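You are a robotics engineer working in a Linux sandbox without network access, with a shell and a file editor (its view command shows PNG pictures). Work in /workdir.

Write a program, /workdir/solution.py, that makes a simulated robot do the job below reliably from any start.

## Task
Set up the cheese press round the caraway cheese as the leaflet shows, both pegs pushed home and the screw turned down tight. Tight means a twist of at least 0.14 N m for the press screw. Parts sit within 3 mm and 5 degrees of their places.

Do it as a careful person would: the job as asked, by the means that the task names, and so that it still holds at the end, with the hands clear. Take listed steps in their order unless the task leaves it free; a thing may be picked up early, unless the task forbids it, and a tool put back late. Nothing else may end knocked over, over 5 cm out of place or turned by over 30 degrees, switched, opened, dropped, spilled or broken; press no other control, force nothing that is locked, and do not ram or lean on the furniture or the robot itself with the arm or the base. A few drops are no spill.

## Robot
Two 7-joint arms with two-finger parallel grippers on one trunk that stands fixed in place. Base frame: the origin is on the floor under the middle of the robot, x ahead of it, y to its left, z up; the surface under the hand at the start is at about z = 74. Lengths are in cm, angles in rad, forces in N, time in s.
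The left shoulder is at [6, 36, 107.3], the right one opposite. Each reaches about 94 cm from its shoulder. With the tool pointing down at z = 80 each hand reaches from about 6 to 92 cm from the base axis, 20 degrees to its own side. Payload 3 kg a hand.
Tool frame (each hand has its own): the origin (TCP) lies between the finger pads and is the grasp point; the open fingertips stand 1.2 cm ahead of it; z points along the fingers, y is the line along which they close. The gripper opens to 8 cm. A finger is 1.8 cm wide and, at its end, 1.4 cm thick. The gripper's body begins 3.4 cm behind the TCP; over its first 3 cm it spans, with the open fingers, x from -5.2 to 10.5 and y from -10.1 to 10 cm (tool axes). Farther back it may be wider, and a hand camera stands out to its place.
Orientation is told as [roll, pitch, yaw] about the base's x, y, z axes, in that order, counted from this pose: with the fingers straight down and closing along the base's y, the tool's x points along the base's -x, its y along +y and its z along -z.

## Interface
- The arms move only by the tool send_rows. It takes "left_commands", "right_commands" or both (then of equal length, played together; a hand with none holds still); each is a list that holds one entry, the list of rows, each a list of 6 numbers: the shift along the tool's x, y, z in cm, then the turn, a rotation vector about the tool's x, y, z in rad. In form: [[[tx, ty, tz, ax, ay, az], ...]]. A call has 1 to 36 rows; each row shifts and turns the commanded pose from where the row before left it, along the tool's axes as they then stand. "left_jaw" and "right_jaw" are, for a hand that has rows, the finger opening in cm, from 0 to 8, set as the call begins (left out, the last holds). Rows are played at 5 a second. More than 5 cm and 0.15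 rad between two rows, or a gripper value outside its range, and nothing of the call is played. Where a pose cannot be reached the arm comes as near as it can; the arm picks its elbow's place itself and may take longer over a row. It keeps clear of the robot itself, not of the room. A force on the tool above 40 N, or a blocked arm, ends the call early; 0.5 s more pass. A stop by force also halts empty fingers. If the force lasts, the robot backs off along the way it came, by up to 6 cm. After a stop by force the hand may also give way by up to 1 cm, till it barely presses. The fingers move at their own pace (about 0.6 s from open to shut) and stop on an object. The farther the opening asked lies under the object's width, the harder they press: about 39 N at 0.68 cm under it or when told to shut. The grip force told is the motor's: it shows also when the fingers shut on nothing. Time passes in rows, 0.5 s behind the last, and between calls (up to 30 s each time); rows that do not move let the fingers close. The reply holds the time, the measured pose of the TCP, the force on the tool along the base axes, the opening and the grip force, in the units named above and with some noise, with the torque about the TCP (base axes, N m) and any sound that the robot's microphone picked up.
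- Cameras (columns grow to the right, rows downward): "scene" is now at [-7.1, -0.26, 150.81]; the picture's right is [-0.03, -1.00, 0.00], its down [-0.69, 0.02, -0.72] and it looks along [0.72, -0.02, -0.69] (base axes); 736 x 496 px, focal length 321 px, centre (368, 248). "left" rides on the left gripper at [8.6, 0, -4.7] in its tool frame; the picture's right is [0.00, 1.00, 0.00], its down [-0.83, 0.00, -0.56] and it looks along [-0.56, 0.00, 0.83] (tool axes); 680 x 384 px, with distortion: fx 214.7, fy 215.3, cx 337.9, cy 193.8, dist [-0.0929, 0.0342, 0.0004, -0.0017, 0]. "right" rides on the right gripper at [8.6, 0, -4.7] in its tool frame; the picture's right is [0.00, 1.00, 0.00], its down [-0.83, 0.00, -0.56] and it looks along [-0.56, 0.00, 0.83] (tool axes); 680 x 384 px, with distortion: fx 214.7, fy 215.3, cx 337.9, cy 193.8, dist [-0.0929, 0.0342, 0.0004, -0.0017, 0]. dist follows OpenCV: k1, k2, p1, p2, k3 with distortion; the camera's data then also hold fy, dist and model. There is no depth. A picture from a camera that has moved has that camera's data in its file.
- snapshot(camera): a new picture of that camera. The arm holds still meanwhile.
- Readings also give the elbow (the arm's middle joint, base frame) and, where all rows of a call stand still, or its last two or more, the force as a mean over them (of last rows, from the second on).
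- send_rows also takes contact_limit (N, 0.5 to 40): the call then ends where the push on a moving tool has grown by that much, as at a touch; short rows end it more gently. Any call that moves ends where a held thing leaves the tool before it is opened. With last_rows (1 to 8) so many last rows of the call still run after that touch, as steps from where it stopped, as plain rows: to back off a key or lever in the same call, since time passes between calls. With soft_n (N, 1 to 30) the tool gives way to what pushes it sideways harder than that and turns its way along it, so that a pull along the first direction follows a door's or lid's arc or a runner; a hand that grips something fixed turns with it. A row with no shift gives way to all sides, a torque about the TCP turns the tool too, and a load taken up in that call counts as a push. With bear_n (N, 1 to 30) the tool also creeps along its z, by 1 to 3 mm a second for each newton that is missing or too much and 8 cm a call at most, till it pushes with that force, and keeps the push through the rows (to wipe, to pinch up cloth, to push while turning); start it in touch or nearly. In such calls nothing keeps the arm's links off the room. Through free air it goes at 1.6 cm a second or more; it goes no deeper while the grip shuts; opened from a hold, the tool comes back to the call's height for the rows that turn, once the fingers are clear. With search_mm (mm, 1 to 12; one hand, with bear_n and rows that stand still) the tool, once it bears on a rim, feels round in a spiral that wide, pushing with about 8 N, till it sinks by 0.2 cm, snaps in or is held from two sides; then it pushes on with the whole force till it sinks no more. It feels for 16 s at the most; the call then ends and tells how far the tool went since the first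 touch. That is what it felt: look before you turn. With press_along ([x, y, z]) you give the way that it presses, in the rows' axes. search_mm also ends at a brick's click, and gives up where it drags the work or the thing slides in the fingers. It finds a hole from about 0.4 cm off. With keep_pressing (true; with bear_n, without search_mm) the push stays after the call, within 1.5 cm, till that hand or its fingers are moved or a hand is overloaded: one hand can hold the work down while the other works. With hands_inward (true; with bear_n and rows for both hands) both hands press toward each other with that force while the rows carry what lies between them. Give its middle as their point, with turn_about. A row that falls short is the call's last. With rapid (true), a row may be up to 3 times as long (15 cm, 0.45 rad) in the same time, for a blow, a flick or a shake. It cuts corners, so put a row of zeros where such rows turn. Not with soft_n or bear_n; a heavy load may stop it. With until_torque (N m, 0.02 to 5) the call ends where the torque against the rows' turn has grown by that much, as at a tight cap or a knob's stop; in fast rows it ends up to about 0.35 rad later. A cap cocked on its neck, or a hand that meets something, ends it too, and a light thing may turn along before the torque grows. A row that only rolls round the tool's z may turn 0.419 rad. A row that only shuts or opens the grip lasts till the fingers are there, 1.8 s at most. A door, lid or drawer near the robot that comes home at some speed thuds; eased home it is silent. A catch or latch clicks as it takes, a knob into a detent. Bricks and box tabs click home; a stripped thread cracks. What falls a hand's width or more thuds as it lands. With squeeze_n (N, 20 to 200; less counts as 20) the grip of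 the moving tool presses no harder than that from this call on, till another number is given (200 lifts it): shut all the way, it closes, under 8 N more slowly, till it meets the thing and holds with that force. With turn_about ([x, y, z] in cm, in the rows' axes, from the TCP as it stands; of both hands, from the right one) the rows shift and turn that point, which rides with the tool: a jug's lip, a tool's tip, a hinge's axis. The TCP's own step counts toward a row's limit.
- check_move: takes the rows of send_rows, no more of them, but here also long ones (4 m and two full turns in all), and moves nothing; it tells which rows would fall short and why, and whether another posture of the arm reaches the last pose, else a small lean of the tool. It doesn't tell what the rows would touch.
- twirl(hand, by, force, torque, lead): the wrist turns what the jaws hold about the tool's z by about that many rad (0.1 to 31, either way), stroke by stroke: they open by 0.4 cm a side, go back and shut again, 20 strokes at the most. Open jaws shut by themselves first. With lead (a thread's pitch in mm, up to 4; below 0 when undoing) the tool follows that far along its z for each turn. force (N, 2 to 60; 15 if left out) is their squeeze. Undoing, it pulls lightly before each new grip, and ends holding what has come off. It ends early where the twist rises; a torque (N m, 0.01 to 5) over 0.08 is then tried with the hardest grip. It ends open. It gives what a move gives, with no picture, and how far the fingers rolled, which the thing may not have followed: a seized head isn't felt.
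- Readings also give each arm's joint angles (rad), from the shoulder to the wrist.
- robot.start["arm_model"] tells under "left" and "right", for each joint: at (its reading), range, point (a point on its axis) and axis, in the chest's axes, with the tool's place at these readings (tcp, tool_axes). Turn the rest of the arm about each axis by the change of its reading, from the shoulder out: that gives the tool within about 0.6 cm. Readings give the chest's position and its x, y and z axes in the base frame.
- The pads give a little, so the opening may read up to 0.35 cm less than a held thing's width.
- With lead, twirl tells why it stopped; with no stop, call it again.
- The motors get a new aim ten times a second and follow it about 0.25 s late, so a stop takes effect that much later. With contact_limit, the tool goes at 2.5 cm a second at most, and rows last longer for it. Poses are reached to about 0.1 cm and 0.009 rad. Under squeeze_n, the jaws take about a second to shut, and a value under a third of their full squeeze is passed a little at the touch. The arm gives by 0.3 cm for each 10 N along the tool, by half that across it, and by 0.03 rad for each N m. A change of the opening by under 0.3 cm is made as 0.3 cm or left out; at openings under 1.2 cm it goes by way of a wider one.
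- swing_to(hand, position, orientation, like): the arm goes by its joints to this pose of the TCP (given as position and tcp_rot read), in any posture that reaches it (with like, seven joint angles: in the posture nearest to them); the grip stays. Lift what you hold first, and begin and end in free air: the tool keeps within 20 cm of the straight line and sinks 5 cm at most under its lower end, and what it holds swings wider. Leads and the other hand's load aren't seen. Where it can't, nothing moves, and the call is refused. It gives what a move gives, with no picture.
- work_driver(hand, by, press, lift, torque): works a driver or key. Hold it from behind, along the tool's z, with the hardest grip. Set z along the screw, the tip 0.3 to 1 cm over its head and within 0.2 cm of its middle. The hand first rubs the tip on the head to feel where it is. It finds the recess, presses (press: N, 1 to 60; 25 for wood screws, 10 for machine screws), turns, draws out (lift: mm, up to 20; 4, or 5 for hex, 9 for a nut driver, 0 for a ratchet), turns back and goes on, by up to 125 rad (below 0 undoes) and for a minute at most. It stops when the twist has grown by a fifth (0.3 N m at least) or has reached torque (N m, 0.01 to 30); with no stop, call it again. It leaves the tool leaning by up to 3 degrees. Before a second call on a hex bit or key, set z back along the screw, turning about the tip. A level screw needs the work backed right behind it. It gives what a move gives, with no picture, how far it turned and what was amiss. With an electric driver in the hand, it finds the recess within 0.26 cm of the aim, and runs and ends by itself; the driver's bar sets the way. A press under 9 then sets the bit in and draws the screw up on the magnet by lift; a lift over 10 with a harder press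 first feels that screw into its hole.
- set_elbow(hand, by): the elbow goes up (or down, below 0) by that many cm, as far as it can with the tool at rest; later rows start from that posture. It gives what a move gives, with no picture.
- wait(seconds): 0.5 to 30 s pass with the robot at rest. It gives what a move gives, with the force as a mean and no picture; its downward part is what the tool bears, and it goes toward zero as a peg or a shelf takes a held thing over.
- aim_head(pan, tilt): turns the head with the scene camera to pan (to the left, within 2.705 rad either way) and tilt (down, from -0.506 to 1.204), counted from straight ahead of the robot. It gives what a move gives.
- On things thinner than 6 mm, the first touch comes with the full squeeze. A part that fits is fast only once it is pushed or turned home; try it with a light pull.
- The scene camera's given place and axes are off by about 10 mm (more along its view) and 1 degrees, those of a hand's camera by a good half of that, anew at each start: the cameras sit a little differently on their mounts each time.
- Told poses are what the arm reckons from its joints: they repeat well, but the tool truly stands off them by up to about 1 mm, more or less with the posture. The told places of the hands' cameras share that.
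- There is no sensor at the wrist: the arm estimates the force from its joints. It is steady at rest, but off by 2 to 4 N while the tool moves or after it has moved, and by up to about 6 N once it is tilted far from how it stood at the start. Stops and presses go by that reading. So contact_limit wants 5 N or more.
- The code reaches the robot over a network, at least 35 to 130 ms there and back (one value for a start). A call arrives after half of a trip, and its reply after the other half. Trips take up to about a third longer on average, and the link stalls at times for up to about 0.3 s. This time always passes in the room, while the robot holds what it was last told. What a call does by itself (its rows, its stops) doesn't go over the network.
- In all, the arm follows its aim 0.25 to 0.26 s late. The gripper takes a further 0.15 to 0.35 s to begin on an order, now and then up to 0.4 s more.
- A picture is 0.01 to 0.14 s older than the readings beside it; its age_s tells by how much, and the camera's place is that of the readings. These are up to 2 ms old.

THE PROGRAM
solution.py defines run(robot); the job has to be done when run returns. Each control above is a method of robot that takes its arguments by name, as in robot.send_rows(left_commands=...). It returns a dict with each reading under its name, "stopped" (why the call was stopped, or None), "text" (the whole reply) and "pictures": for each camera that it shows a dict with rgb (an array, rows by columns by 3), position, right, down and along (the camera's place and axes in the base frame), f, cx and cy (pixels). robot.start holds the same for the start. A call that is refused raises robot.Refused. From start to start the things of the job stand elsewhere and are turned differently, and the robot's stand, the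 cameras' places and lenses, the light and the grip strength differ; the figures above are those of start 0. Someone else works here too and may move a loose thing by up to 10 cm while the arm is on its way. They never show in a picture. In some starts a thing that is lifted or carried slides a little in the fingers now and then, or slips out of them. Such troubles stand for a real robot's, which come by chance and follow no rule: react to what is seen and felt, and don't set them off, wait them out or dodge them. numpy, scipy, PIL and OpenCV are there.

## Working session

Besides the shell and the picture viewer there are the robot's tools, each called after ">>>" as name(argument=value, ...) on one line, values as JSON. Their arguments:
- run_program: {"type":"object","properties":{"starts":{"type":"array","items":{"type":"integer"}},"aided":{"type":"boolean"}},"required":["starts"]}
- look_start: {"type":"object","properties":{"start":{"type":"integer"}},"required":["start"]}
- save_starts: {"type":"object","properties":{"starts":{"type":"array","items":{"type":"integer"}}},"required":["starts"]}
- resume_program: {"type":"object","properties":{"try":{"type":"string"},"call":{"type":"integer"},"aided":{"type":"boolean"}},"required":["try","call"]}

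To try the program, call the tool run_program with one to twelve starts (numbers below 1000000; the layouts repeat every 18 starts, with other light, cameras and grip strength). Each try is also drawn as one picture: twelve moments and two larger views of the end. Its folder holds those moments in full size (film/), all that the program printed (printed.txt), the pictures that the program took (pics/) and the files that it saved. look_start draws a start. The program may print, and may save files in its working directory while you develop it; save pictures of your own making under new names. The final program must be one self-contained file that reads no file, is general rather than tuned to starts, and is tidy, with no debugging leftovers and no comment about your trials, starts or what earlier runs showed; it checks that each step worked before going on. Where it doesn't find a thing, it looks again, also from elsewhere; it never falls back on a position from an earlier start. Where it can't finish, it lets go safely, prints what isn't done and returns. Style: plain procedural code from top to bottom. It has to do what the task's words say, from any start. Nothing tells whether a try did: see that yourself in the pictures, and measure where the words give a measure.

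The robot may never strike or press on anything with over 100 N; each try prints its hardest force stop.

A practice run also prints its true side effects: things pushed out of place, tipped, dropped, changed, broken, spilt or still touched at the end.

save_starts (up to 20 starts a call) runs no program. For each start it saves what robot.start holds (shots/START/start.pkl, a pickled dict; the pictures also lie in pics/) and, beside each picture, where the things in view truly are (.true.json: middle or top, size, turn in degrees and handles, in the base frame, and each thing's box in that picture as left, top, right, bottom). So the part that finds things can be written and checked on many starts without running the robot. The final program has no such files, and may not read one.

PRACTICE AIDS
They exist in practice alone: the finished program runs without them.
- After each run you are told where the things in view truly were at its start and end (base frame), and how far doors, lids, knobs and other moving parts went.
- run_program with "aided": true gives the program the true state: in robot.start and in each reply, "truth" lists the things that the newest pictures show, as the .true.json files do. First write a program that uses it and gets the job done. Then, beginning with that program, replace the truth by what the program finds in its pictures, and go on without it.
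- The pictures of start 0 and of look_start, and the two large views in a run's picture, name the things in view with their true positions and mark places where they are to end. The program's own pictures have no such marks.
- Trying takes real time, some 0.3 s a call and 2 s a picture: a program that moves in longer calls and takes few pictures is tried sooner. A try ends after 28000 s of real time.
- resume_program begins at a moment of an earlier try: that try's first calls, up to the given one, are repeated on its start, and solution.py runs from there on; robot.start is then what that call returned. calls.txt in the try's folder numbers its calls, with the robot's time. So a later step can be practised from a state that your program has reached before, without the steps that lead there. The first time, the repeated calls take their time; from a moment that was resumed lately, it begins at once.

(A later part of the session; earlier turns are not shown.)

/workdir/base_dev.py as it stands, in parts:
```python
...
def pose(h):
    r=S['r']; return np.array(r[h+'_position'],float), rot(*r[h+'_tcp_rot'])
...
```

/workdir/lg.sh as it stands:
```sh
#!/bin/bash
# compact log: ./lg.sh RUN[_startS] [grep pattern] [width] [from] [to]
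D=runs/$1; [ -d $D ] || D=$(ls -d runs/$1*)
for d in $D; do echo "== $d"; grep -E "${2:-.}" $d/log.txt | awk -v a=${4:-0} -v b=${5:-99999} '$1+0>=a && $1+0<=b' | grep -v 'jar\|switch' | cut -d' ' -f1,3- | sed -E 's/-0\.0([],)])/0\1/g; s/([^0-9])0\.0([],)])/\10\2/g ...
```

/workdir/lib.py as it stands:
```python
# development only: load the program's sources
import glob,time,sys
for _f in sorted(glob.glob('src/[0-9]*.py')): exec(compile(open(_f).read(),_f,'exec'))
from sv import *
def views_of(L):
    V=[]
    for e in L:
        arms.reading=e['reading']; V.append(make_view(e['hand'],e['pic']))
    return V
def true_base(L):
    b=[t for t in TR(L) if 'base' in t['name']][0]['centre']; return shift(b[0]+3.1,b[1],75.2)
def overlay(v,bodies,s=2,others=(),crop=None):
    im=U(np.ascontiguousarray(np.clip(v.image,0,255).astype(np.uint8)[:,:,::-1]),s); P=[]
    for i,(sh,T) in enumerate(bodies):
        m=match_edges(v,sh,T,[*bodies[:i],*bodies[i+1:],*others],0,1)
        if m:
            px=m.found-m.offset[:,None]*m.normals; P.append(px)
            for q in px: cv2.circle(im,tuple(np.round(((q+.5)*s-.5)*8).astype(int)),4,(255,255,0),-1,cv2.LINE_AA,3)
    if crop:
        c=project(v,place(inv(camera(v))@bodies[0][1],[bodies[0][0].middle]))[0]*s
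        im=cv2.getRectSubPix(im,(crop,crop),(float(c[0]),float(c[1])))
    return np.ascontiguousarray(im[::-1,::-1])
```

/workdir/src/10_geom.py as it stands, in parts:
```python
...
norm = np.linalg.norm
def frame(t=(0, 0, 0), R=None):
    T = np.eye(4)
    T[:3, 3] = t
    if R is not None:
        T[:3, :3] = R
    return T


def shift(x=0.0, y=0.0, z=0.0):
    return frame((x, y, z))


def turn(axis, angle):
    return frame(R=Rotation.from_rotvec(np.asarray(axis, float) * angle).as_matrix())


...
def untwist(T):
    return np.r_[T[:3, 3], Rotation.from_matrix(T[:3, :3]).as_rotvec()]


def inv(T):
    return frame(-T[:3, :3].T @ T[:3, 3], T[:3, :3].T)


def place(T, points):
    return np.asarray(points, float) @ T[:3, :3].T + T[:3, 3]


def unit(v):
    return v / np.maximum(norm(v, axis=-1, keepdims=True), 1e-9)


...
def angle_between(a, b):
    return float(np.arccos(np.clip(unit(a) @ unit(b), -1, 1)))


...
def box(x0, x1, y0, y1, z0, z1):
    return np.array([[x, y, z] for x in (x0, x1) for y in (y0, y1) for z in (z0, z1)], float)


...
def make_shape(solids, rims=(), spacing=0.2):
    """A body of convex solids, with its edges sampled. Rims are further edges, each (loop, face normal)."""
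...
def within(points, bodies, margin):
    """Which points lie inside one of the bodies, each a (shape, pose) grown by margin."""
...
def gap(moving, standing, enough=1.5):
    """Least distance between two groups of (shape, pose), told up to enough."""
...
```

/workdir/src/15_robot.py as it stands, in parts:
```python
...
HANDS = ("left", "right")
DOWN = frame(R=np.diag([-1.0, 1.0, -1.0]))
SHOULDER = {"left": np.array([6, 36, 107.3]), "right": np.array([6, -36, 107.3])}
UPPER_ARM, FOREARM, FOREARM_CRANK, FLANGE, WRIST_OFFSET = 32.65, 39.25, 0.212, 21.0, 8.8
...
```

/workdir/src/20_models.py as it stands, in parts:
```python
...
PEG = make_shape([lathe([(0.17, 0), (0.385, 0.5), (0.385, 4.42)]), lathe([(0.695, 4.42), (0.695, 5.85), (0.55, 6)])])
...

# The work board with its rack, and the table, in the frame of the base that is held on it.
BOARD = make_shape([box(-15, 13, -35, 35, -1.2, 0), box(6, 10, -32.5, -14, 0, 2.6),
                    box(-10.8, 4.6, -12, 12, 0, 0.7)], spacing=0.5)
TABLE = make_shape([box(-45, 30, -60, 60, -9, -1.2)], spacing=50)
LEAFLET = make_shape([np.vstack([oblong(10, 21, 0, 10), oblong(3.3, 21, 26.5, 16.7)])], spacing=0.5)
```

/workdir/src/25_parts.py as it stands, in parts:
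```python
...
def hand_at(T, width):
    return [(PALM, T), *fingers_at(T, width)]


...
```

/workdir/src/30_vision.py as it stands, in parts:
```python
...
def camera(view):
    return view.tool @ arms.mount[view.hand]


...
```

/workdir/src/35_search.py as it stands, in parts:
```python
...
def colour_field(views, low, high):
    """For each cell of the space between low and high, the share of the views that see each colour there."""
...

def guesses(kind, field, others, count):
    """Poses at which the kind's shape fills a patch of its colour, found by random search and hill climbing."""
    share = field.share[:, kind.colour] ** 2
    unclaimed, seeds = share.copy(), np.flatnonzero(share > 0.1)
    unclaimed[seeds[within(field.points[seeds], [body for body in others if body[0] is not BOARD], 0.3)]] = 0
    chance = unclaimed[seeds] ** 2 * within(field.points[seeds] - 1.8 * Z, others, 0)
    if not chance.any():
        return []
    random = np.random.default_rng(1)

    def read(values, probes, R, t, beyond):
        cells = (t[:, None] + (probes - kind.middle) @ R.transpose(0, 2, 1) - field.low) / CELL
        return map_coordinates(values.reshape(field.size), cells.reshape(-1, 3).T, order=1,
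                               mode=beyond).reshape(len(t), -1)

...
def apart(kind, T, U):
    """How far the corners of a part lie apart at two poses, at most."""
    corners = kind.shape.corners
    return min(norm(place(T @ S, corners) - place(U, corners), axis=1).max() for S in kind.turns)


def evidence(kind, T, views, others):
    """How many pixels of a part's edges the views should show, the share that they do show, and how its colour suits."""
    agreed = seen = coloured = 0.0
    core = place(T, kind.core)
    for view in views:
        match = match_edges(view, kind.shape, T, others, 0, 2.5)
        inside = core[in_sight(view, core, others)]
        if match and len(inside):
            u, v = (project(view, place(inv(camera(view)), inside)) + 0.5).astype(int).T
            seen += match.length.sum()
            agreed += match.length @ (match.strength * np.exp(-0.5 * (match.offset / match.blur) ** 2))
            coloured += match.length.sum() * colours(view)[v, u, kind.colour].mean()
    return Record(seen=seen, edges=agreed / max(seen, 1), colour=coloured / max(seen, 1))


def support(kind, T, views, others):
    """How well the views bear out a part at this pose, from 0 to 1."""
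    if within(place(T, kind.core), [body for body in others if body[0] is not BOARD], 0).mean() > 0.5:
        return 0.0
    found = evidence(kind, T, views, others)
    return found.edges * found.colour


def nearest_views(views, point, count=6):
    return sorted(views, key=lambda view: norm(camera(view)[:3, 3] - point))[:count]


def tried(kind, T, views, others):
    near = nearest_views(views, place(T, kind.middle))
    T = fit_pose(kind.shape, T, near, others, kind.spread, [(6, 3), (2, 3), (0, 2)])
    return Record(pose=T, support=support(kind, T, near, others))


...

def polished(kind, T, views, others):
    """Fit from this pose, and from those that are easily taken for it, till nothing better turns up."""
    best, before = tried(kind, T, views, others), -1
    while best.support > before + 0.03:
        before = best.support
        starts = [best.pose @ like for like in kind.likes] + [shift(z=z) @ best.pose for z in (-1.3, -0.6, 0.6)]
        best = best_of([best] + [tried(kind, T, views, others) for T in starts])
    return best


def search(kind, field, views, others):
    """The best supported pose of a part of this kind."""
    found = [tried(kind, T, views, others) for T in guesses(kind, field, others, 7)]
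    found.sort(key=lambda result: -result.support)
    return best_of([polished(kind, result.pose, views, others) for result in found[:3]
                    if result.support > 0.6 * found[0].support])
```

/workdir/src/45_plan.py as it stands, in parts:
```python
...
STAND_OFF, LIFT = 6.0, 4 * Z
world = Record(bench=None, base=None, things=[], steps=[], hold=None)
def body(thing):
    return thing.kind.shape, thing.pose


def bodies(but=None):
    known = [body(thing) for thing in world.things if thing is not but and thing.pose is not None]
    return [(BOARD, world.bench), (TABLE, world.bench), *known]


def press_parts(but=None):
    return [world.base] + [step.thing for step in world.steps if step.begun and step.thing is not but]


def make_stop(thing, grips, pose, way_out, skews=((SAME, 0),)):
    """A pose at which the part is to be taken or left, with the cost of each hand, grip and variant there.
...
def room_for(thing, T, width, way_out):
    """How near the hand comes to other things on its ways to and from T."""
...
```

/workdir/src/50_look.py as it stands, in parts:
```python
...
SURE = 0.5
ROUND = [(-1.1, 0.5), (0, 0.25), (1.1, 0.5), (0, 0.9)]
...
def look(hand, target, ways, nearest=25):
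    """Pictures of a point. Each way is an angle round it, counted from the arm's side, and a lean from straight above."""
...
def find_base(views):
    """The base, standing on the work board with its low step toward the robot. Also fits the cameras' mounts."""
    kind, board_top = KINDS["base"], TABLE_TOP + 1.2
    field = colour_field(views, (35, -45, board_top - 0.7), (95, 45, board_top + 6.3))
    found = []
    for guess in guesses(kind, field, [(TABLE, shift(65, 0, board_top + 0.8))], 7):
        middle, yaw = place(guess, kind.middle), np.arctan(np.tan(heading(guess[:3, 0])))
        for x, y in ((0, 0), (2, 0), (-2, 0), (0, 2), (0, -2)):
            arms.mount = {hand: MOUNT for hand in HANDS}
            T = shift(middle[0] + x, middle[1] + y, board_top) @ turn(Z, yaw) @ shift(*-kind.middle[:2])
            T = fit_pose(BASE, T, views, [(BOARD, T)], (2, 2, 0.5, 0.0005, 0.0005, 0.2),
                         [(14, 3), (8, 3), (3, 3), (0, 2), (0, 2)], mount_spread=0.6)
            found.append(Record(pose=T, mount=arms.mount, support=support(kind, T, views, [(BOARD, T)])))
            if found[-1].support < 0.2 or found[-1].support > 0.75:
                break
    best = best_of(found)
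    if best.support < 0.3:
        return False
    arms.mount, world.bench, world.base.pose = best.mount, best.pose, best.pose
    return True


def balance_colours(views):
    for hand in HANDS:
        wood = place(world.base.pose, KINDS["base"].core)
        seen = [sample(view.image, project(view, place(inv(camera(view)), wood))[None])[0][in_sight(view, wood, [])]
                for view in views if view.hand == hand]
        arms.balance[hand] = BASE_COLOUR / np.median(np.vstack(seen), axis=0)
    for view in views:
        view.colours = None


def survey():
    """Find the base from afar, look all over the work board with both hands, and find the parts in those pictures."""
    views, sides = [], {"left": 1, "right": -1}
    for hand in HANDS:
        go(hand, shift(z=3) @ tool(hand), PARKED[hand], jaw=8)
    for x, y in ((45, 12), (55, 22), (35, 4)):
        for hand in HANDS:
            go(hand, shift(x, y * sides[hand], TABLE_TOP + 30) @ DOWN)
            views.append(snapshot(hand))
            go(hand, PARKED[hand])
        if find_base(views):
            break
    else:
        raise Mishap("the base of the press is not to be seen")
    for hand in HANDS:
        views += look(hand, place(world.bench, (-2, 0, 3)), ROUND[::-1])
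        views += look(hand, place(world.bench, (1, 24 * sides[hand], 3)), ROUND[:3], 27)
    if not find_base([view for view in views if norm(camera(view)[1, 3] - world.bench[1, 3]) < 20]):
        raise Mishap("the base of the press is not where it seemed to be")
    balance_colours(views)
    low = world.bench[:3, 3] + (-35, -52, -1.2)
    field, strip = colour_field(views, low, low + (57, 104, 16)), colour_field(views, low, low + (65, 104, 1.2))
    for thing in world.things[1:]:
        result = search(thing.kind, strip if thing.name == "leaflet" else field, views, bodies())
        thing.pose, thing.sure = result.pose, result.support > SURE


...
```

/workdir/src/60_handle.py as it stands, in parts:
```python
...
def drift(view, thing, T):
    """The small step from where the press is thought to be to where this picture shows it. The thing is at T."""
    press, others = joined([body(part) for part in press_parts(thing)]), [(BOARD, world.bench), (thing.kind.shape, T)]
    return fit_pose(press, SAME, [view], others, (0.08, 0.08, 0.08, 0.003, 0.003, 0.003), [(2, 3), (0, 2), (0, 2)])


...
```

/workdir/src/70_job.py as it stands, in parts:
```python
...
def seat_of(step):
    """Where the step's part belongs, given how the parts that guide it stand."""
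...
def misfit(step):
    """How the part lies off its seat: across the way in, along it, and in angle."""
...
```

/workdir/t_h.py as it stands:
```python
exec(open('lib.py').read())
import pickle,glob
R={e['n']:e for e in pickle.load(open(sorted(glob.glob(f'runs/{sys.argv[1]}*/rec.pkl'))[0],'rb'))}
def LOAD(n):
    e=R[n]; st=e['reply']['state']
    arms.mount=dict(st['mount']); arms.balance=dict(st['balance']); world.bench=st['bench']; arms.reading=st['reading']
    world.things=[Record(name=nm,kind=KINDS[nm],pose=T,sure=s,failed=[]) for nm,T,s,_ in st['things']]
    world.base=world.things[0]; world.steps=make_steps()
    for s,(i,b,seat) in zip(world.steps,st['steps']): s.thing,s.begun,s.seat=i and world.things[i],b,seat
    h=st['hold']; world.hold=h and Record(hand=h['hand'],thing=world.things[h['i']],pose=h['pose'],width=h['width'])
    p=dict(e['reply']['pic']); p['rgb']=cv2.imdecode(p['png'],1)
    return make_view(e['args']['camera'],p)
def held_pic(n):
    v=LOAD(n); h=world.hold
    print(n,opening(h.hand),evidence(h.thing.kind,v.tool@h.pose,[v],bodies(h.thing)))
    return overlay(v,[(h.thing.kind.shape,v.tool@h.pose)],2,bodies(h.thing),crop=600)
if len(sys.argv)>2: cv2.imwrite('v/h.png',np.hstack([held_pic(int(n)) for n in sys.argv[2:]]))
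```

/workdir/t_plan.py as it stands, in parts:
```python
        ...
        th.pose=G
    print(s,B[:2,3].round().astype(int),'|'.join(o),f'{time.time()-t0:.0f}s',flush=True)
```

```bash
cd /workdir && export OMP_NUM_THREADS=1 OPENBLAS_NUM_THREADS=1
cat > t_why.py <<'P'
import sys
A=sys.argv[1:]
for rn,name in zip(A[::2],A[1::2]):
    sys.argv=['',rn]; exec(open('t_h.py').read())
    L=[l for l in open(f'runs/{rn}/log.txt') if 'PLAN '+name in l and 'None' in l]
    n=int(L[0].split()[0]); n=min(k for k in R if k>n and R[k]['control']=='snapshot'); LOAD(n)
    st=[s for s in world.steps if s.name.startswith(name)][0]; th=st.thing; seat=seat_of(st); grips=th.kind.grips
    print(rn,n,len(grips),'bench',np.round(world.bench[:3,3],2),'base',np.round(untwist(inv(world.bench)@world.base.pose),3),'thing',np.round(untwist(inv(world.bench)@th.pose),2))
    for tag,stop in (('start',make_stop(th,grips,th.pose,LIFT,th.kind.skews)),('end',make_stop(th,grips,seat,(st.depth+.7)*seat[:3,2]))):
        ok=np.argwhere(np.isfinite(stop.cost.min(0))); best={}
        for g,v in ok:
            T=stop.tools[g,v]; r=room_for(th,T,grips[g].width+.7,stop.way_out)
            best[r]=(g,v)
        r=max(best) if best else None; print(' ',tag,len(ok),'best room',r)
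        if best:
            g,v=best[r]; T=stop.tools[g,v]
            print('   ',[(t.name,round(gap(hand_at(T,grips[g].width+.7),[body(t)]),2)) for t in world.things if t is not th and t.pose is not None and gap(hand_at(T,grips[g].width+.7),[body(t)])<.6], round(gap(hand_at(T,grips[g].width+.7),[(BOARD,world.bench)]),2))
    print('  things',[(t.name[:4],np.round(place(inv(world.bench)@t.pose,t.kind.middle),1).tolist()) for t in world.things[1:5]])
P
python t_why.py 022_start6 post 022_start14 drain 022_start1 pressing 022_start3 pressing
```

```text
022_start6 79 1620 bench [74.99  0.99 75.1 ] base [ 0.053  0.03  -0.003  0.     0.     0.   ] thing [ 7.31 13.68  0.03 -0.97 -1.53 -1.53]
  start 0 best room None
  end 1209 best room 1.0
    [] 1.5
  things [('leaf', [16.7, -6.3, -0.2]), ('pres', [8.5, 23.5, 1.5]), ('cros', [1.0, 23.5, 1.8]), ('drai', [-0.9, 0.1, 5.8])]
022_start14 121 338 bench [65.01  1.01 75.25] base [ 0.016 -0.07  -0.113 -0.    -0.     0.001] thing [ 9.06 22.78 -0.05 -0.   -0.3  -0.  ]
  start 57 best room -0.5715273408468651
    [('pressing board', np.float64(0.18)), ('crossbar', np.float64(-0.53))] -0.57
  end 338 best room -2.978177176395814
    [('base', np.float64(-0.27)), ('leaflet', np.float64(-2.98))] 1.5
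  things [('leaf', [16.5, -16.0, -0.0]), ('pres', [8.5, 23.5, 1.4]), ('cros', [1.0, 23.5, 1.7]), ('drai', [7.9, 22.8, 0.2])]
022_start1 142 148 bench [70.02  0.99 75.12] base [ 0.02   0.031  0.024 -0.    -0.    -0.001] thing [ 9.090e+00  2.347e+01  0.000e+00 -4.100e-01  1.000e-02  3.110e+00]
  start 116 best room -0.498916516123044
    [('crossbar', np.float64(-0.26))] -0.5
  end 296 best room 0.9764321786697383
    [] 1.5
  things [('leaf', [18.1, -12.1, -0.6]), ('pres', [8.9, 23.5, 0.6]), ('cros', [1.0, 23.5, 1.8]), ('drai', [-1.0, 0.0, 5.8])]
022_start3 139 148 bench [65.05 10.97 75.25] base [-0.052  0.026  0.016  0.    -0.     0.003] thing [ 9.360e+00  2.357e+01 -5.600e-01 -2.400e-01  2.000e-02  3.130e+00]
  start 106 best room -0.5402034788573651
    [('crossbar', np.float64(0.11))] -0.54
  end 296 best room 0.9794145569069745
    [] 1.5
  things [('leaf', [16.5, -6.0, -1.1]), ('pres', [9.3, 23.6, 0.0]), ('cros', [0.9, 23.5, 1.8]), ('drai', [-1.0, -0.1, 5.8])]
```

```bash
cd /workdir && export OMP_NUM_THREADS=1 OPENBLAS_NUM_THREADS=1 && cat > t_surv.py <<'P'
# compare the survey's result in a run with the truth at the start
import sys
A=sys.argv[1:]
for rn in A:
    sys.argv=['',rn]; exec(open('t_h.py').read())
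    n0=int([l for l in open(f'runs/{rn}/log.txt') if 'survey' in l][0].split()[0])
    S=[k for k in R if R[k]['control']=='snapshot']; V=[LOAD(k) for k in S if k<=n0]
    TRU={}
    for k in S:
        if k<=n0:
            for t in R[k]['reply'].get('truth') or []: TRU[t['name'],tuple(np.round(t['centre']))]=t
    LOAD(min(k for k in S if k>n0))
    print(rn,len(V),'views',''.join(v.hand[0] for v in V),[int(camera(v)[2,3]-75) for v in V])
    o=[]
    for th in world.things[2:]:
        c=[t for t in TRU.values() if th.name in t['name'] and 'base' not in t['name'] and 'leaf' not in t['name']]
        if th.pose is None: o.append(th.name[:4]+' none'); continue
        m=place(th.pose,th.kind.shape.middle); e=min([norm(m-t['centre']) for t in c],default=-1)
        ev=evidence(th.kind,th.pose,nearest_views(V,m),bodies(th))
        o.append(f"{th.name[:4]}{'' if th.sure else '?'} {e:.1f} ({ev.edges:.2f},{ev.colour:.2f})".replace('0.','.'))
    print('  ',' '.join(o))
P
python t_surv.py 022_start1 022_start3 022_start4 022_start6 022_start14 022_start16 021_start0 021_start5; ./lg.sh 022_start6 'found' 100 | head -5; ./lg.sh 022_start14 'found' 100 | head -5
```

```text
022_start1 16 views lrlllllllrrrrrrr [34, 33, 18, 25, 28, 25, 27, 30, 27, 18, 24, 27, 24, 26, 28, 26]
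   pres 1.0 (.65,.93) cros .0 (.94,.98) drai .1 (.88,1.00) chee .0 (.95,.98) post .1 (.63,1.00) post .1 (.58,1.00) cup .1 (.78,.96) scre .1 (.67,1.00) peg .1 (.81,1.00) peg .0 (.81,1.00)
022_start3 16 views lrlllllllrrrrrrr [33, 33, 18, 24, 26, 24, 26, 28, 26, 18, 24, 27, 24, 26, 29, 26]
   pres 1.6 (.58,.90) cros .1 (.93,.97) drai .1 (.85,1.00) chee .1 (.89,.97) post .1 (.64,1.00) post .2 (.54,1.00) cup .1 (.84,.91) scre .3 (.70,.99) peg .2 (.83,1.00) peg .1 (.72,1.00)
022_start4 16 views lrlllllllrrrrrrr [33, 33, 18, 25, 27, 25, 26, 29, 26, 18, 24, 28, 25, 26, 29, 26]
   pres .2 (.79,.93) cros .1 (.88,.97) drai .1 (.86,1.00) chee .1 (.90,.99) post .1 (.61,1.00) post .1 (.59,1.00) cup .2 (.82,.98) scre .1 (.76,1.00) peg .2 (.83,1.00) peg .2 (.73,1.00)
022_start6 16 views lrlllllllrrrrrrr [34, 34, 18, 25, 28, 25, 27, 30, 27, 19, 25, 28, 25, 27, 29, 27]
   pres .0 (.89,.92) cros .0 (.93,.96) drai .1 (.89,1.00) chee .1 (.93,.98) post .1 (.72,1.00) post 37.1 (.96,1.00) cup .1 (.90,.98) scre .2 (.68,.98) peg .0 (.82,1.00) peg .1 (.79,1.00)
022_start14 16 views lrlllllllrrrrrrr [33, 33, 18, 24, 26, 24, 26, 28, 26, 18, 25, 27, 25, 27, 29, 27]
   pres .1 (.89,.89) cros .1 (.94,.97) drai 16.5 (.98,1.00) chee 25.0 (.73,1.00) post? 43.5 (.52,1.00) post? 42.6 (.43,1.00) cup .6 (.97,.99) scre? 15.6 (.32,.72) peg .2 (.82,1.00) peg? 3.2 (.29,.34)
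022_start16 16 views lrlllllllrrrrrrr [32, 34, 18, 24, 26, 24, 26, 28, 26, 19, 25, 28, 25, 27, 29, 27]
   pres .1 (.92,.88) cros .1 (.94,.96) drai .1 (.87,.99) chee .1 (.94,.97) post .1 (.72,1.00) post .1 (.70,1.00) cup .1 (.90,.94) scre .2 (.78,.98) peg .2 (.83,1.00) peg .0 (.81,1.00)
021_start0 16 views lrlllllllrrrrrrr [33, 32, 18, 25, 27, 25, 26, 29, 27, 17, 24, 26, 24, 26, 28, 25]
   pres .1 (.86,.90) cros .1 (.91,.96) drai .2 (.82,1.00) chee .1 (.90,.97) post .1 (.67,1.00) post .1 (.63,1.00) cup .2 (.80,.99) scre .3 (.74,.98) peg .1 (.82,1.00) peg .1 (.81,1.00)
021_start5 16 views lrlllllllrrrrrrr [34, 33, 19, 25, 27, 25, 27, 29, 27, 18, 25, 28, 25, 26, 29, 26]
   pres .1 (.85,.87) cros .1 (.93,.98) drai .1 (.87,1.00) chee .1 (.95,.98) post .1 (.76,1.00) post .1 (.71,1.00) cup .1 (.92,.92) scre .0 (.77,.97) peg .1 (.84,1.00) peg .1 (.83,1.00)
== runs/022_start6
85 found post [7.11,19.03,.19] [0,-1.0,0]
93 found post [7.13,19.08,.19] [0,-1.0,0]
109 found post [7.49,27.63,.19] [.06,-1.0,-.03]
117 found post [7.59,27.39,.25] [.03,-1.0,-.06]
== runs/022_start14
64 found cup [-23.41,-8.77,1.12] [.99,-.03,.14]
89 found cup [-24.58,-8.41,1.09] [-.53,.84,.12]
136 found drain board [-8.54,23.49,1.39] [-.01,0,1.0]
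145 found drain board [-8.52,23.49,1.43] [-.01,0,1.0]
```

```bash
cd /workdir && export OMP_NUM_THREADS=1 OPENBLAS_NUM_THREADS=1 && cat t_search.py sv.py | head -50 && python - <<'P'
def sub(p,*pairs):
    s=open(p).read()
    for a,b in zip(pairs[::2],pairs[1::2]):
        assert s.count(a)==1,(p,a,s.count(a)); s=s.replace(a,b)
    open(p,'w').write(s)
import inspect
open('ed.py','w').write('''def sub(p,*pairs):
    p=__import__('glob').glob(f'src/{p}*')[0] if len(p)==2 else p
    s=open(p).read()
    for a,b in zip(pairs[::2],pairs[1::2]):
        assert s.count(a)==1,(p,a,s.count(a)); s=s.replace(a,b)
    open(p,'w').write(s)
''')
from ed import sub
sub('20','''# The work board with its rack, and the table, in the frame of the base that is held on it.
BOARD = make_shape([box(-15, 13, -35, 35, -1.2, 0), box(6, 10, -32.5, -14, 0, 2.6),
                    box(-10.8, 4.6, -12, 12, 0, 0.7)], spacing=0.5)
''','''# The work board, its rack and battens, and the table, in the frame of the base that is held on it.
BOARD = make_shape([box(-15, 13, -35, 35, -1.2, 0)], spacing=50)
FIXTURES = make_shape([box(6, 10, -32.5, -14, 0, 2.6), box(-10.8, 4.6, -12, 12, 0, 0.7)], spacing=0.5)
''')
sub('35','''    unclaimed[seeds[within(field.points[seeds], [body for body in others if body[0] is not BOARD], 0.3)]] = 0
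''','''    unclaimed[seeds[within(field.points[seeds], solid(others), 0.15)]] = 0
''','''def guesses(''','''def solid(bodies):
    """The bodies but for the fixtures, whose holes and hollows are not modelled."""
    return [body for body in bodies if body[0] is not FIXTURES]


def guesses(''','''    """How many pixels of a part's edges the views should show, the share that they do show, and how its colour suits."""
    agreed = seen = coloured = 0.0
''','''    """How many pixels of a part's edges the views should show and the share that they do show,
    how much of the part is in sight, and how its colour suits."""
    agreed = seen = coloured = bare = 0.0
''','''            seen += match.length.sum()
''','''            seen, bare = seen + match.length.sum(), bare + len(inside) / len(core) / len(views)
''','''    return Record(seen=seen, edges''','''    return Record(seen=seen, bare=bare, edges''',
'''    if within(place(T, kind.core), [body for body in others if body[0] is not BOARD], 0).mean() > 0.5:
        return 0.0
    found = evidence(kind, T, views, others)
    return found.edges * found.colour
''','''    found, overlap = evidence(kind, T, views, others), within(place(T, kind.core), solid(others), 0).mean()
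    return found.edges * found.colour * min(found.bare / 0.5, 1) * np.clip(2.2 - 3.5 * overlap, 0, 1)
''','''def polished(''','''def levelled(kind, T):
    """The pose turned about the part's middle into the nearest way that it can lie."""
    middle, ups = place(T, kind.middle), [(T @ S @ inv(rest))[:3, 2] for rest in kind.rests for S in kind.turns]
    up = max(ups, key=lambda up: up[2])
    return frame(middle) @ turn(unit(np.cross(up, Z)), angle_between(up, Z)) @ frame(-middle) @ T


def polished(''','''        starts = [best.pose @ like for like in kind.likes] + [shift(z=z) @ best.pose for z in (-1.3, -0.6, 0.6)]
''','''        starts = [best.pose @ like for like in kind.likes] + [shift(z=z) @ best.pose for z in (-1.3, -0.6, 0.6)]
        if apart(kind, level := levelled(kind, best.pose), best.pose) > 0.3:
            starts += [shift(z=z) @ level for z in (-0.5, 0, 0.7, 1.4)]
''')
sub('45','[(BOARD, world.bench), (TABLE, world.bench), *known]','[(shape, world.bench) for shape in (BOARD, FIXTURES, TABLE)] + known')
sub('60','[(BOARD, world.bench), (thing.kind.shape, T)]','[(FIXTURES, world.bench), (thing.kind.shape, T)]')
s=open('src/50_look.py').read().replace('[(BOARD, T)]','[(FIXTURES, T)]'); open('src/50_look.py','w').write(s)
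sub('50','''def survey():
    """Find the base from afar, look all over the work board with both hands, and find the parts in those pictures."""
    views, sides = [], {"left": 1, "right": -1}
''','''def look_all_over():
    views = []
    for hand in HANDS:
        views += look(hand, place(world.bench, (-2, 0, 3)), ROUND[::-1])
        views += look(hand, place(world.bench, (1, 24 * SIDE[hand], 3)), ROUND[:3], 27)
    return views


def find_loose_things(views):
    """Search the views for the leaflet, which leans away from the work board, and for all that is not in the press."""
    low = world.bench[:3, 3] + (-35, -52, -1.2)
    field, strip = colour_field(views, low, low + (57, 104, 16)), colour_field(views, low + 44 * X, low + (65, 104, 1.2))
    loose = [thing for thing in world.things if not any(thing is part for part in press_parts())]
    for thing in loose:
        thing.pose = None
    for thing in loose:
        result = search(thing.kind, strip if thing.name == "leaflet" else field, views, bodies())
        thing.pose, thing.sure = result.pose, result.support > SURE
        if thing.name == "leaflet" and result.pose is not None and result.pose[:3, 0] @ world.bench[:3, 0] < 0:
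            thing.pose = result.pose @ turn(Z, np.pi)


def survey():
    """Find the base from afar, look all over the work board with both hands, and find the parts in those pictures."""
    views = []
''','y * sides[hand]','y * SIDE[hand]','''    for hand in HANDS:
        views += look(hand, place(world.bench, (-2, 0, 3)), ROUND[::-1])
        views += look(hand, place(world.bench, (1, 24 * sides[hand], 3)), ROUND[:3], 27)
    if not''','''    views += look_all_over()
    if not''','''    low = world.bench[:3, 3] + (-35, -52, -1.2)
    field, strip = colour_field(views, low, low + (57, 104, 16)), colour_field(views, low, low + (65, 104, 1.2))
    for thing in world.things[1:]:
        result = search(thing.kind, strip if thing.name == "leaflet" else field, views, bodies())
        thing.pose, thing.sure = result.pose, result.support > SURE
''','''    find_loose_things(views)
''')
sub('15','''SHOULDER = {''','''SIDE = {"left": 1, "right": -1}
SHOULDER = {''')
P
cat > t_find.py <<'P'
# redo the survey's search on a run's pictures and compare with the truth at the start
import sys
A=sys.argv[1:]
for rn in A:
    sys.argv=['',rn]; exec(open('t_h.py').read())
    n0=int([l for l in open(f'runs/{rn}/log.txt') if 'survey' in l][0].split()[0])
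    S=[k for k in R if R[k]['control']=='snapshot']; V=[LOAD(k) for k in S if k<=n0]
    TRU={}
    for k in S:
        if k<=n0:
            for t in R[k]['reply'].get('truth') or []: TRU[t['name'],tuple(np.round(t['centre']))]=t
    LOAD(min(k for k in S if k>n0)); world.base.pose=world.bench; t0=time.time()
    find_loose_things(V)
    o=[]
    for th in world.things[1:]:
        c=[t for t in TRU.values() if th.name in t['name'] and 'base' not in t['name'] and ('leaf' in t['name'])==(th.name=='leaflet')]
        if th.pose is None: o.append(th.name[:4]+' none'); continue
        m=place(th.pose,th.kind.shape.middle); e=min([norm(m-t['centre']) for t in c],default=-1)
        o.append(f"{th.name[:4]}{'' if th.sure else '?'} {e:.1f}({support(th.kind,th.pose,nearest_views(V,m),bodies(th)):.2f})".replace('0.','.'))
    print(rn,' '.join(o),f'{time.time()-t0:.0f}s',flush=True)
P
python t_find.py 022_start1 022_start3 022_start4 022_start6 > v/p1.txt 2>&1 & python t_find.py 022_start14 022_start16 021_start0 021_start5 > v/p2.txt 2>&1; wait; cat v/p1.txt v/p2.txt
```

```text
exec(open('lib.py').read())
from t_col import nominal
C=pickle.load(open('v/cal.pkl','rb'))
NM={'drain':'drain board','bar':'crossbar','lid':'pressing board'}
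ims=[]; RES={}
for s in map(int,sys.argv[1:]) if len(sys.argv)>1 else range(18):
    L=SV(s); V=views_of(L); B,arms.mount=C[s]; N=nominal(true_base(L),L); t0=time.time()
    for h in HANDS:
        P=place(B,KINDS['base'].core); arms.balance[h]=BASE_COLOUR/np.median(np.vstack([sample(v.image,project(v,place(inv(camera(v)),P[in_sight(v,P,[])]))[None])[0] for v in V if v.hand==h and in_sight(v,P,[]).any()]),0)
    F=colour_field(V,B[:3,3]+[-35,-52,-1.2],B[:3,3]+[22,52,15]); t1=time.time()
    others=[(BASE,B),(BOARD,B),(TABLE,B)]; F0=colour_field(V,B[:3,3]+[-35,-52,-1.2],B[:3,3]+[30,52,0]); line=[]; RES[s]=[]
    for k in ['leaflet','pressing board','crossbar','drain board','cheese','post','post','cup','screw','peg','peg']:
        r=search(KINDS[k],F0 if k=='leaflet' else F,V,others); T,val=r.pose,r.support
        if T is None: line.append(k+' NONE'); continue
        tr=[apart(KINDS[k],T,q) for n,_,q in N if NM.get(n,n)==k]
        if k=='leaflet': line.append(f'leaf {val:.2f} '+str(untwist(inv(B)@T).round(1)[[0,1,2,5]]))
        elif k in('screw','cup'):
            t=[t for t in TR(L) if k in t['name']][0]; e=norm(place(T,KINDS[k].shape.middle)-t['centre']); line.append(f"{k} {val:.2f} e{e:.2f} t{np.degrees(np.arccos(T[2,2])):.0f}/{t['tilt']}")
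        else: line.append(f"{k[:5]} {val:.2f} e{min(tr):.2f}")
        others.append((KINDS[k].shape,T)); RES[s].append((k,T))
    pickle.dump(RES[s],open(f'v/res{s}.pkl','wb'))
    print(s,' | '.join(line),f'{t1-t0:.0f}s {time.time()-t1:.0f}s',flush=True)

# development only: load the recorded surveys
import pickle,glob,cv2,numpy as np
from dv import U,grid,lab
def SV(s):
    L=pickle.load(open(glob.glob(f'runs/01[23]_start{s}/survey.pkl')[0],'rb'))
    for e in L: e['pic']['rgb']=cv2.imdecode(e['pic']['png'],1)
    return L
def TR(L):
    d={}
    for e in L:
        for t in e['truth']: d[(t['name'],tuple(t['centre']))]=t
    return list(d.values())
def show(rgb): return np.ascontiguousarray(rgb[::-1,::-1,::-1])
022_start1 leaf .5(.58) pres .0(.80) cros .0(.91) drai .1(.88) chee .0(.94) post .1(.63) post .1(.58) cup .1(.75) scre .1(.69) peg .0(.82) peg .1(.81) 36s
022_start3 leaf .4(.74) pres .1(.71) cros .1(.91) drai .1(.85) chee .1(.87) post .1(.64) post .2(.54) cup .1(.76) scre .3(.69) peg .2(.84) peg .1(.73) 32s
022_start4 leaf .5(.76) pres .2(.73) cros .1(.86) drai .1(.86) chee .1(.89) post .0(.61) post .1(.59) cup .2(.81) scre .1(.76) peg .2(.83) peg .2(.73) 34s
022_start6 leaf? 4.9(.47) pres .0(.81) cros .0(.89) drai .1(.89) chee .1(.91) post .1(.72) post .1(.63) cup .1(.87) scre .2(.66) peg .1(.82) peg .1(.80) 29s
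022_start14 leaf .6(.72) pres .1(.80) cros .1(.91) drai .1(.89) chee .1(.87) post .1(.70) post .1(.69) cup .4(.86) scre .1(.73) peg .1(.83) peg .2(.82) 34s
022_start16 leaf 2.1(.60) pres .1(.80) cros .1(.91) drai .1(.87) chee .1(.92) post .1(.70) post .1(.72) cup .1(.85) scre .2(.76) peg .2(.83) peg .0(.81) 31s
021_start0 leaf .5(.69) pres .1(.78) cros .1(.88) drai .2(.82) chee .1(.87) post .1(.67) post .2(.63) cup .1(.80) scre .3(.73) peg .1(.82) peg .1(.81) 34s
021_start5 leaf .6(.74) pres .1(.71) cros .1(.91) drai .1(.86) chee .1(.92) post .1(.70) post .1(.75) cup .1(.85) scre .1(.74) peg .1(.84) peg .1(.84) 33s
```

```bash
cd /workdir && export OMP_NUM_THREADS=1 OPENBLAS_NUM_THREADS=1 && sed -i 's/others=\[(BASE,B),(BOARD,B),(TABLE,B)\]; F0=colour_field(V,B\[:3,3\]+\[-35,-52,-1.2\]/others=[(BASE,B),(BOARD,B),(FIXTURES,B),(TABLE,B)]; F0=colour_field(V,B[:3,3]+[9,-52,-1.2]/' t_search.py && (python t_search.py 0 1 2 3 4 5 6 7 8 > v/p1.txt 2>&1 & python t_search.py 9 10 11 12 13 14 15 16 17 > v/p2.txt 2>&1; wait; cat v/p1.txt v/p2.txt | python -c "
import sys,re
for l in sys.stdin:
    P=l.strip().split(' | '); print(re.sub(r'\s+',' ',P[0]), [p for p in P[1:] if 'NONE' in p or float(p.split()[1])<.58 or float(re.search(r' e([\d.]+)',p)[1])>.3])
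")
```

```text
0 leaf 0.56 [ 16.1 -11.4 -1. -0. ] []
1 leaf 0.38 [16.9 -7.3 -0.7 0. ] ['post 0.57 e0.07']
2 leaf 0.57 [15.8 -8.6 -0.9 -0. ] ['cross 0.85 e0.32']
3 leaf 0.60 [15.9 -6.2 -1.1 -0. ] []
4 leaf 0.63 [16.9 -9. -1.2 0. ] []
5 leaf 0.63 [ 15.7 -10.2 -1. 0. ] []
6 leaf 0.61 [16.1 -5.3 -1.1 0. ] []
7 leaf 0.65 [16.8 -8.4 -0.9 -0. ] []
8 leaf 0.61 [15. -9.1 -1. 0. ] ['post 0.56 e0.14', 'post 0.56 e0.25', 'cup 0.79 e0.40 t1/0']
9 leaf 0.57 [16. -9.6 -1. 0. ] ['screw 0.65 e0.35 t4/2']
10 leaf 0.45 [ 15.3 -14.4 -1. -0. ] ['cup 0.72 e0.32 t4/0']
11 leaf 0.72 [17. -8.3 -1. 0. ] ['screw 0.54 e0.17 t106/103']
12 leaf 0.63 [15.8 -9.9 -1. -0. ] []
13 leaf 0.53 [ 16.2 -15.5 -1. -0.1] []
14 leaf 0.51 [ 16.4 -18.3 -1.1 0. ] []
15 leaf 0.43 [ 16.2 -12.8 -0.5 0. ] []
16 leaf 0.64 [16.4 -0.5 -1. -0.1] []
17 leaf 0.46 [ 15.1 -10.8 -0.4 -0. ] []
```

```bash
cd /workdir && ./lg.sh 022_start4 . 110 37 85 | head -22; ./lg.sh 022_start14 . 110 37 115 | grep -v drift | head -30; ./lg.sh 022_start4 . 110 262 330 | head -24
```

```text
== runs/022_start4
37 survey [75.01,10.97,75.1] []
37 PLAN cup [('right',1.0,5.0,10)]
39 truth whey cup [2.29,-39.77,.4] (124.0,0)
39 confirm [.44,.97] [-.32,.15,-.19,-.04,-.05,0]
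41 RECOVER the fingers did not close on the cup
45 truth whey cup [-5.01,-41.87,.4] (126.0,0)
59 found cup [-5.1,-41.91,.35] [.04,.06,1.0]
59 PLAN cup [('right',.9,5.0,10)]
61 confirm [.83,.97] [.04,-.05,-.08,0,0,0]
63 picked 4.97 5.0 [0,-.03,-.02,0,0,0]
65 truth whey cup [-5.11,-41.77,4.4] (126.0,0)
65 held .92 [.09,.12,.01,-.01,-.06,0]
69 truth whey cup [-6.91,.03,4.5] (103.0,1)
69 held .94 [.05,.01,-.05,0,0,0]
69 drift [-.01,.07,-.05] [0,-.002,-.001]
70 push short .01 [.03,-.04,.01] [-1.0,1.0,6.0]
74 truth whey cup [-6.71,.03,3.2] (102.0,0)
78 inspect cup[.07,.01,.01]
78 PLAN drain board [('left',1.0,5.78,0)]
81 confirm [.94,1.0] [.02,-.08,.04,0,-.01,0]
83 picked 5.75 5.78 [-.01,-.09,-.07,0,.01,0]
== runs/022_start14
37 survey [65.01,1.01,75.25] [('leafl',np.False_),('post',np.False_),('post',np.False_),('screw',np.False_),('
37 PLAN cup [('right',2.6,5.0,33),('right',2.6,5.0,20)]
42 confirm [.37,.96] [.01,.1,.22,.01,.04,0]
44 picked 4.75 5.0 [.01,-.02,-.01,0,0,0]
46 truth whey cup [2.09,-38.61,4.25] (-95.0,0)
46 held .43 [1.47,0,.83,0,-.02,0]
52 truth whey cup [-25.01,-6.81,1.85] (-111.0,67)
52 RECOVER the cup can't be made out in the fingers
54 stop row 6 (right hand)
58 truth whey cup [-23.31,-8.81,1.05] (117.0,84)
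64 found cup [-23.41,-8.77,1.12] [.99,-.03,.14]
64 PLAN cup [('right',.6,5.0,3),('right',2.6,5.0,20)]
67 confirm [.68,.97] [.06,.04,.03,.02,-.02,.01]
69 picked 4.85 5.0 [.05,.01,.07,0,-.01,0]
71 truth whey cup [-23.21,-8.91,5.05] (117.0,84)
71 held .92 [-.13,.03,-.04,0,.06,0]
74 truth whey cup [-24.01,-8.01,3.05] (-106.0,84)
74 held .83 [0,.01,.01,0,.01,0]
75 stop row 10 (right hand)
75 push short .06 [-.11,.08,.06] [-1.0,0,-1.0]
80 truth whey cup [-24.71,-8.31,1.05] (-136.0,84)
89 found cup [-24.58,-8.41,1.09] [-.53,.84,.12]
89 PLAN cup [('right',2.9,5.0,20)]
92 confirm [.9,1.0] [.06,.09,.15,.01,0,0]
94 picked 4.79 5.0 [.02,-.03,.02,0,0,0]
96 truth whey cup [-24.71,-8.31,5.05] (-135.0,84)
96 held .97 [-.01,.02,-.04,0,0,0]
102 truth whey cup [-6.81,.29,4.25] (160.0,1)
102 held .98 [.04,0,-.04,0,-.01,0]
== runs/022_start4
265 inspect peg[.06,-.06,.0]
265 PLAN screw [('right',5.1,5.0,80)]
267 confirm [.45,.99] [-.07,-.01,.01,.03,.03,.01]
269 picked 5.07 5.0 [.03,-.21,-.03,0,0,0]
271 truth press screw [1.09,-32.27,5.4] (-85.0,103)
271 RECOVER the screw can't be made out in the fingers
275 stop row 7 (right hand)
280 truth press screw [-23.71,-7.97,.2] (26.0,104)
286 found screw [-23.75,-7.84,.19] [.43,-.87,-.26]
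286 PLAN screw [('right',4.5,5.0,50)]
289 confirm [.79,1.0] [.17,-.01,0,-.01,0,0]
290 stop row 14 (right hand)
291 picked 4.94 5.0 [0,-.01,-.1,0,.01,0]
293 truth press screw [-23.71,-7.97,4.2] (26.0,103)
293 held .74 [.01,.07,.18,-.01,-.07,0]
298 truth press screw [-.21,.13,17.0] (90.0,2)
298 held .73 [.05,.01,-.02,0,-.01,0]
298 drift [.16,.02,-.02] [.001,0,-.002]
299 push short .0 [.1,-.06,0] [4.0,2.0,6.0]
303 truth press peg [-.51,8.03,14.1] (-88.0,90)
303 truth press peg [-.51,-7.97,14.1] (-90.0,90)
303 truth press screw [-.11,.03,14.9] (90.0,0)
307 inspect scr[.04,-.03,.0]
```

```bash
cd /workdir && python t_h.py 022_start4 271 293 && python - <<'P'
import cv2; im=cv2.imread('/workdir/v/h.png'); cv2.imwrite('/workdir/v/h.png',cv2.resize(im,None,fx=.8,fy=.8,interpolation=cv2.INTER_AREA))
P
./lg.sh 022_start16 . 110 224 520 | grep -v 'drift\|held\|confirm\|picked' | head -44
```

```text
271 5.07 namespace(seen=np.float64(247.02832302894922), bare=1.0, edges=np.float64(0.2416813906771902), colour=np.float64(0.9628270268440247))
293 4.94 namespace(seen=np.float64(375.81562429472257), bare=1.0, edges=np.float64(0.2268155039785302), colour=np.float64(0.9601696133613586))
== runs/022_start16
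224 inspect peg?[.05,-.01,.01]
240 found peg [-11.07,-9.04,2.26] [.68,-.27,.68]
240 PLAN peg [('left',1.4,1.39,30)]
247 truth press peg [-11.1,-8.93,6.2] (-152.0,48)
251 truth press peg [-5.5,-7.93,14.6] (93.0,92)
252 stop row 19 (left hand)
252 push short 1.23 [-1.23,-.08,-.06] [-3.0,2.0,0]
254 truth press post [.4,7.97,9.4] (-89.0,5)
254 truth press post [.6,-8.03,9.4] (-90.0,6)
254 truth pressing board [.8,-.03,10.6] (-89.0,4)
254 truth press crossbar [1.0,-.03,12.9] (-89.0,6)
254 truth press peg [-5.4,-8.03,14.4] (91.0,91)
256 truth press peg [-5.7,-8.03,14.7] (92.0,91)
257 stop row 20 (left hand)
257 push short 1.28 [-1.28,-.08,-.09] [-1.0,1.0,0]
259 push short -.47 [.47,.05,-.18] [4.0,1.0,0]
263 truth whey cup [-6.5,-.13,3.9] (-132.0,4)
263 truth drain board [-.8,-.03,6.1] (-89.0,4)
263 truth press post [.7,-8.03,9.3] (-89.0,4)
263 truth caraway cheese [1.1,.07,8.3] (-91.0,4)
263 truth press crossbar [.8,.07,12.9] (-89.0,4)
263 truth press peg [0,-8.03,14.3] (90.0,89)
263 truth cheese press base [-3.0,-.03,3.5] (-89.0,4)
267 inspect peg?[.2,-.26,.01]
285 found peg [-12.97,13.05,-.55] [-.25,-.42,.87]
285 PLAN peg [('left',2.2,1.39,40)]
287 RECOVER the peg is not where it was
295 found peg [-11.75,13.35,.65] [-.81,-.59,.08]
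295 PLAN peg [('left',1.7,1.39,10)]
301 truth press peg [-11.8,13.37,4.6] (-52.0,85)
305 truth press crossbar [.8,-.03,13.0] (-89.0,2)
305 truth press peg [-5.6,-8.13,15.1] (-90.0,92)
305 truth press peg [.2,-8.13,14.3] (97.0,91)
307 truth press crossbar [.8,-.03,13.0] (-89.0,0)
307 truth press peg [-5.6,-8.13,14.9] (-90.0,93)
311 truth press peg [-5.7,-7.83,14.7] (-89.0,92)
312 stop row 9 (left hand)
312 push short 3.91 [-3.91,-.05,-.23] [-3.0,0,1.0]
314 truth press post [.7,8.07,9.4] (-89.0,7)
314 truth press post [1.0,-8.03,9.4] (-89.0,8)
314 truth pressing board [1.0,-.03,10.6] (-89.0,4)
314 truth press crossbar [1.4,-.03,12.9] (-89.0,8)
314 truth press peg [-5.6,-7.93,14.5] (-89.0,89)
```

View /workdir/v/h.png

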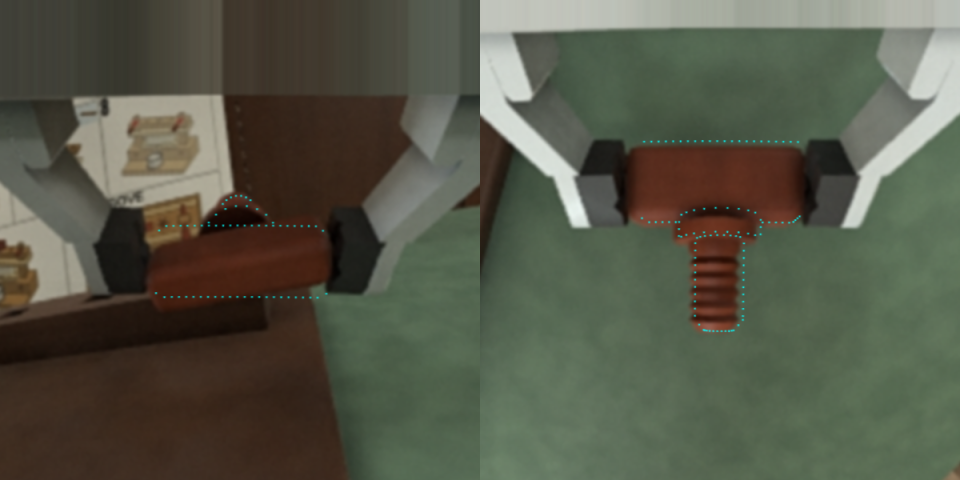

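```bash
cd /workdir && ./lg.sh 022_start3 . 130 259 470 | grep -v 'drift\|confirm\|picked' | head -50
```

```text
== runs/022_start3
259 inspect peg[.04,-.08,.01]
259 PLAN screw [('right',1.5,1.4,17),('right',4.9,5.0,50)]
265 truth press screw [9.95,-35.47,5.15] (-3.0,137)
265 held .85 [-.15,-.03,.1,0,.04,0]
269 truth press screw [-24.15,-7.87,2.05] (-121.0,105)
269 held .91 [-.01,-.01,.02,0,0,0]
270 stop row 10 (right hand)
270 push short .08 [-.02,.01,.08] [1.0,2.0,1.0]
275 truth press screw [-24.05,-7.87,.05] (-121.0,103)
281 found screw [-24.04,-7.99,.04] [-.84,.5,-.2]
281 PLAN screw [('right',4.9,5.0,50)]
289 truth press screw [-24.05,-7.77,4.05] (-121.0,103)
289 held .76 [-.19,-.04,.19,0,-.02,0]
293 truth press screw [-.15,.03,16.85] (91.0,3)
293 held .83 [-.2,-.02,.02,-.01,.06,0]
294 push short -.0 [0,.04,0] [2.0,1.0,9.0]
298 truth press peg [-.65,8.03,13.95] (-89.0,90)
298 truth press peg [-.95,-7.97,13.95] (-87.0,90)
298 truth press screw [-.15,.03,14.75] (91.0,0)
303 inspect scr[.12,-.04,.01]
384 wind left 13 .04 .51
386 truth press peg [-.45,7.83,13.95] (-89.0,90)
386 truth press peg [-1.05,-8.17,13.95] (-90.0,94)
386 truth press screw [.05,-.07,13.65] (119.0,0)
390 inspect peg[.17,.05,.01] peg?[.13,.44,.02] scr[.18,.08,.01]
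398 found peg [-1.09,-8.44,12.8] [-.91,.05,.41]
398 PLAN peg [('left',1.5,1.39,10)]
404 truth press post [.05,7.53,11.45] (-90.0,3)
404 truth press post [-.05,-8.57,12.85] (-90.0,0)
404 truth pressing board [.05,-.47,10.35] (-90.0,0)
404 truth press crossbar [.05,-.67,15.85] (-90.0,5)
404 truth press peg [-.45,7.33,16.45] (-91.0,90)
404 truth press peg [-1.05,-8.57,17.85] (-96.0,90)
404 truth press screw [.05,-.57,16.85] (119.0,5)
404 RECOVER the peg can't be made out in the fingers
405 stop row 7 (left hand)
409 truth press peg [-.65,7.93,13.95] (-93.0,90)
415 found peg [-1.04,-8.26,13.51] [-.99,.05,.17]
415 PLAN peg [('left',1.2,1.39,0)]
421 truth press post [.25,7.83,10.65] (-92.0,3)
421 truth press post [-.15,-8.27,12.65] (-92.0,3)
421 truth pressing board [.05,-.27,10.35] (-91.0,0)
421 truth press crossbar [.25,-.17,15.35] (-92.0,7)
421 truth press peg [-.05,7.83,15.65] (-95.0,88)
421 truth press peg [-1.05,-8.07,17.65] (-92.0,88)
421 truth press screw [.35,-.07,16.25] (118.0,7)
421 held .42 [.14,-.04,-.38,0,.07,-.02]
424 stop row 7 (left hand)
424 RECOVER the left hand was stop row 7 (left hand)
```

```bash
cd /workdir && export OMP_NUM_THREADS=1 OPENBLAS_NUM_THREADS=1 && cat > t_insp.py <<'P'
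import sys
sys.argv=['','022_start3']; exec(open('t_h.py').read())
S=[k for k in R if R[k]['control']=='snapshot' and 384<k<=398]; print(S)
V=[LOAD(k) for k in S]; LOAD(S[3]); st=world.steps[8]; th=st.thing; O=bodies(th)
print(misfit(st))
for v in V:
    e=evidence(th.kind,th.pose,[v],O); print(round(e.seen),round(e.edges,2),round(e.colour,2),round(e.bare,2))
T=tried(th.kind,th.pose,V[:3],O); print(T.support,place(inv(world.bench)@T.pose,[0,0,3]),T.pose[:3,2])
T2=tried(th.kind,th.pose,V[3:],O); print(T2.support,place(inv(world.bench)@T2.pose,[0,0,3]),T2.pose[:3,2])
P=th.pose
ims=[overlay(v,[(PEG,P)]+[body(t) for t in press_parts(th)],4,[],crop=360) for v in V]
cv2.imwrite('v/h.png',np.vstack([np.hstack(ims[:3]+[ims[0]*0]),np.hstack(ims[3:7])]))
P
python t_insp.py
```

```text
[386, 388, 390, 392, 394, 396, 398]
(np.float64(0.13029869147929918), np.float64(0.436357891491181), 0.018852890324926926)
107 0.68 0.94 0.8
95 0.27 0.99 0.74
151 0.24 0.91 0.75
119 0.69 0.92 0.93
108 0.19 0.81 0.85
97 0.36 0.9 0.76
69 0.34 1.0 0.74
0.6577709708416468 [-0.82430316 -8.25263105 13.88659715] [-0.998567   -0.02482411 -0.04741002]
0.5247227533352211 [-0.94905962 -8.24331632 13.8887972 ] [-0.99959307 -0.0283103  -0.00349679]
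```

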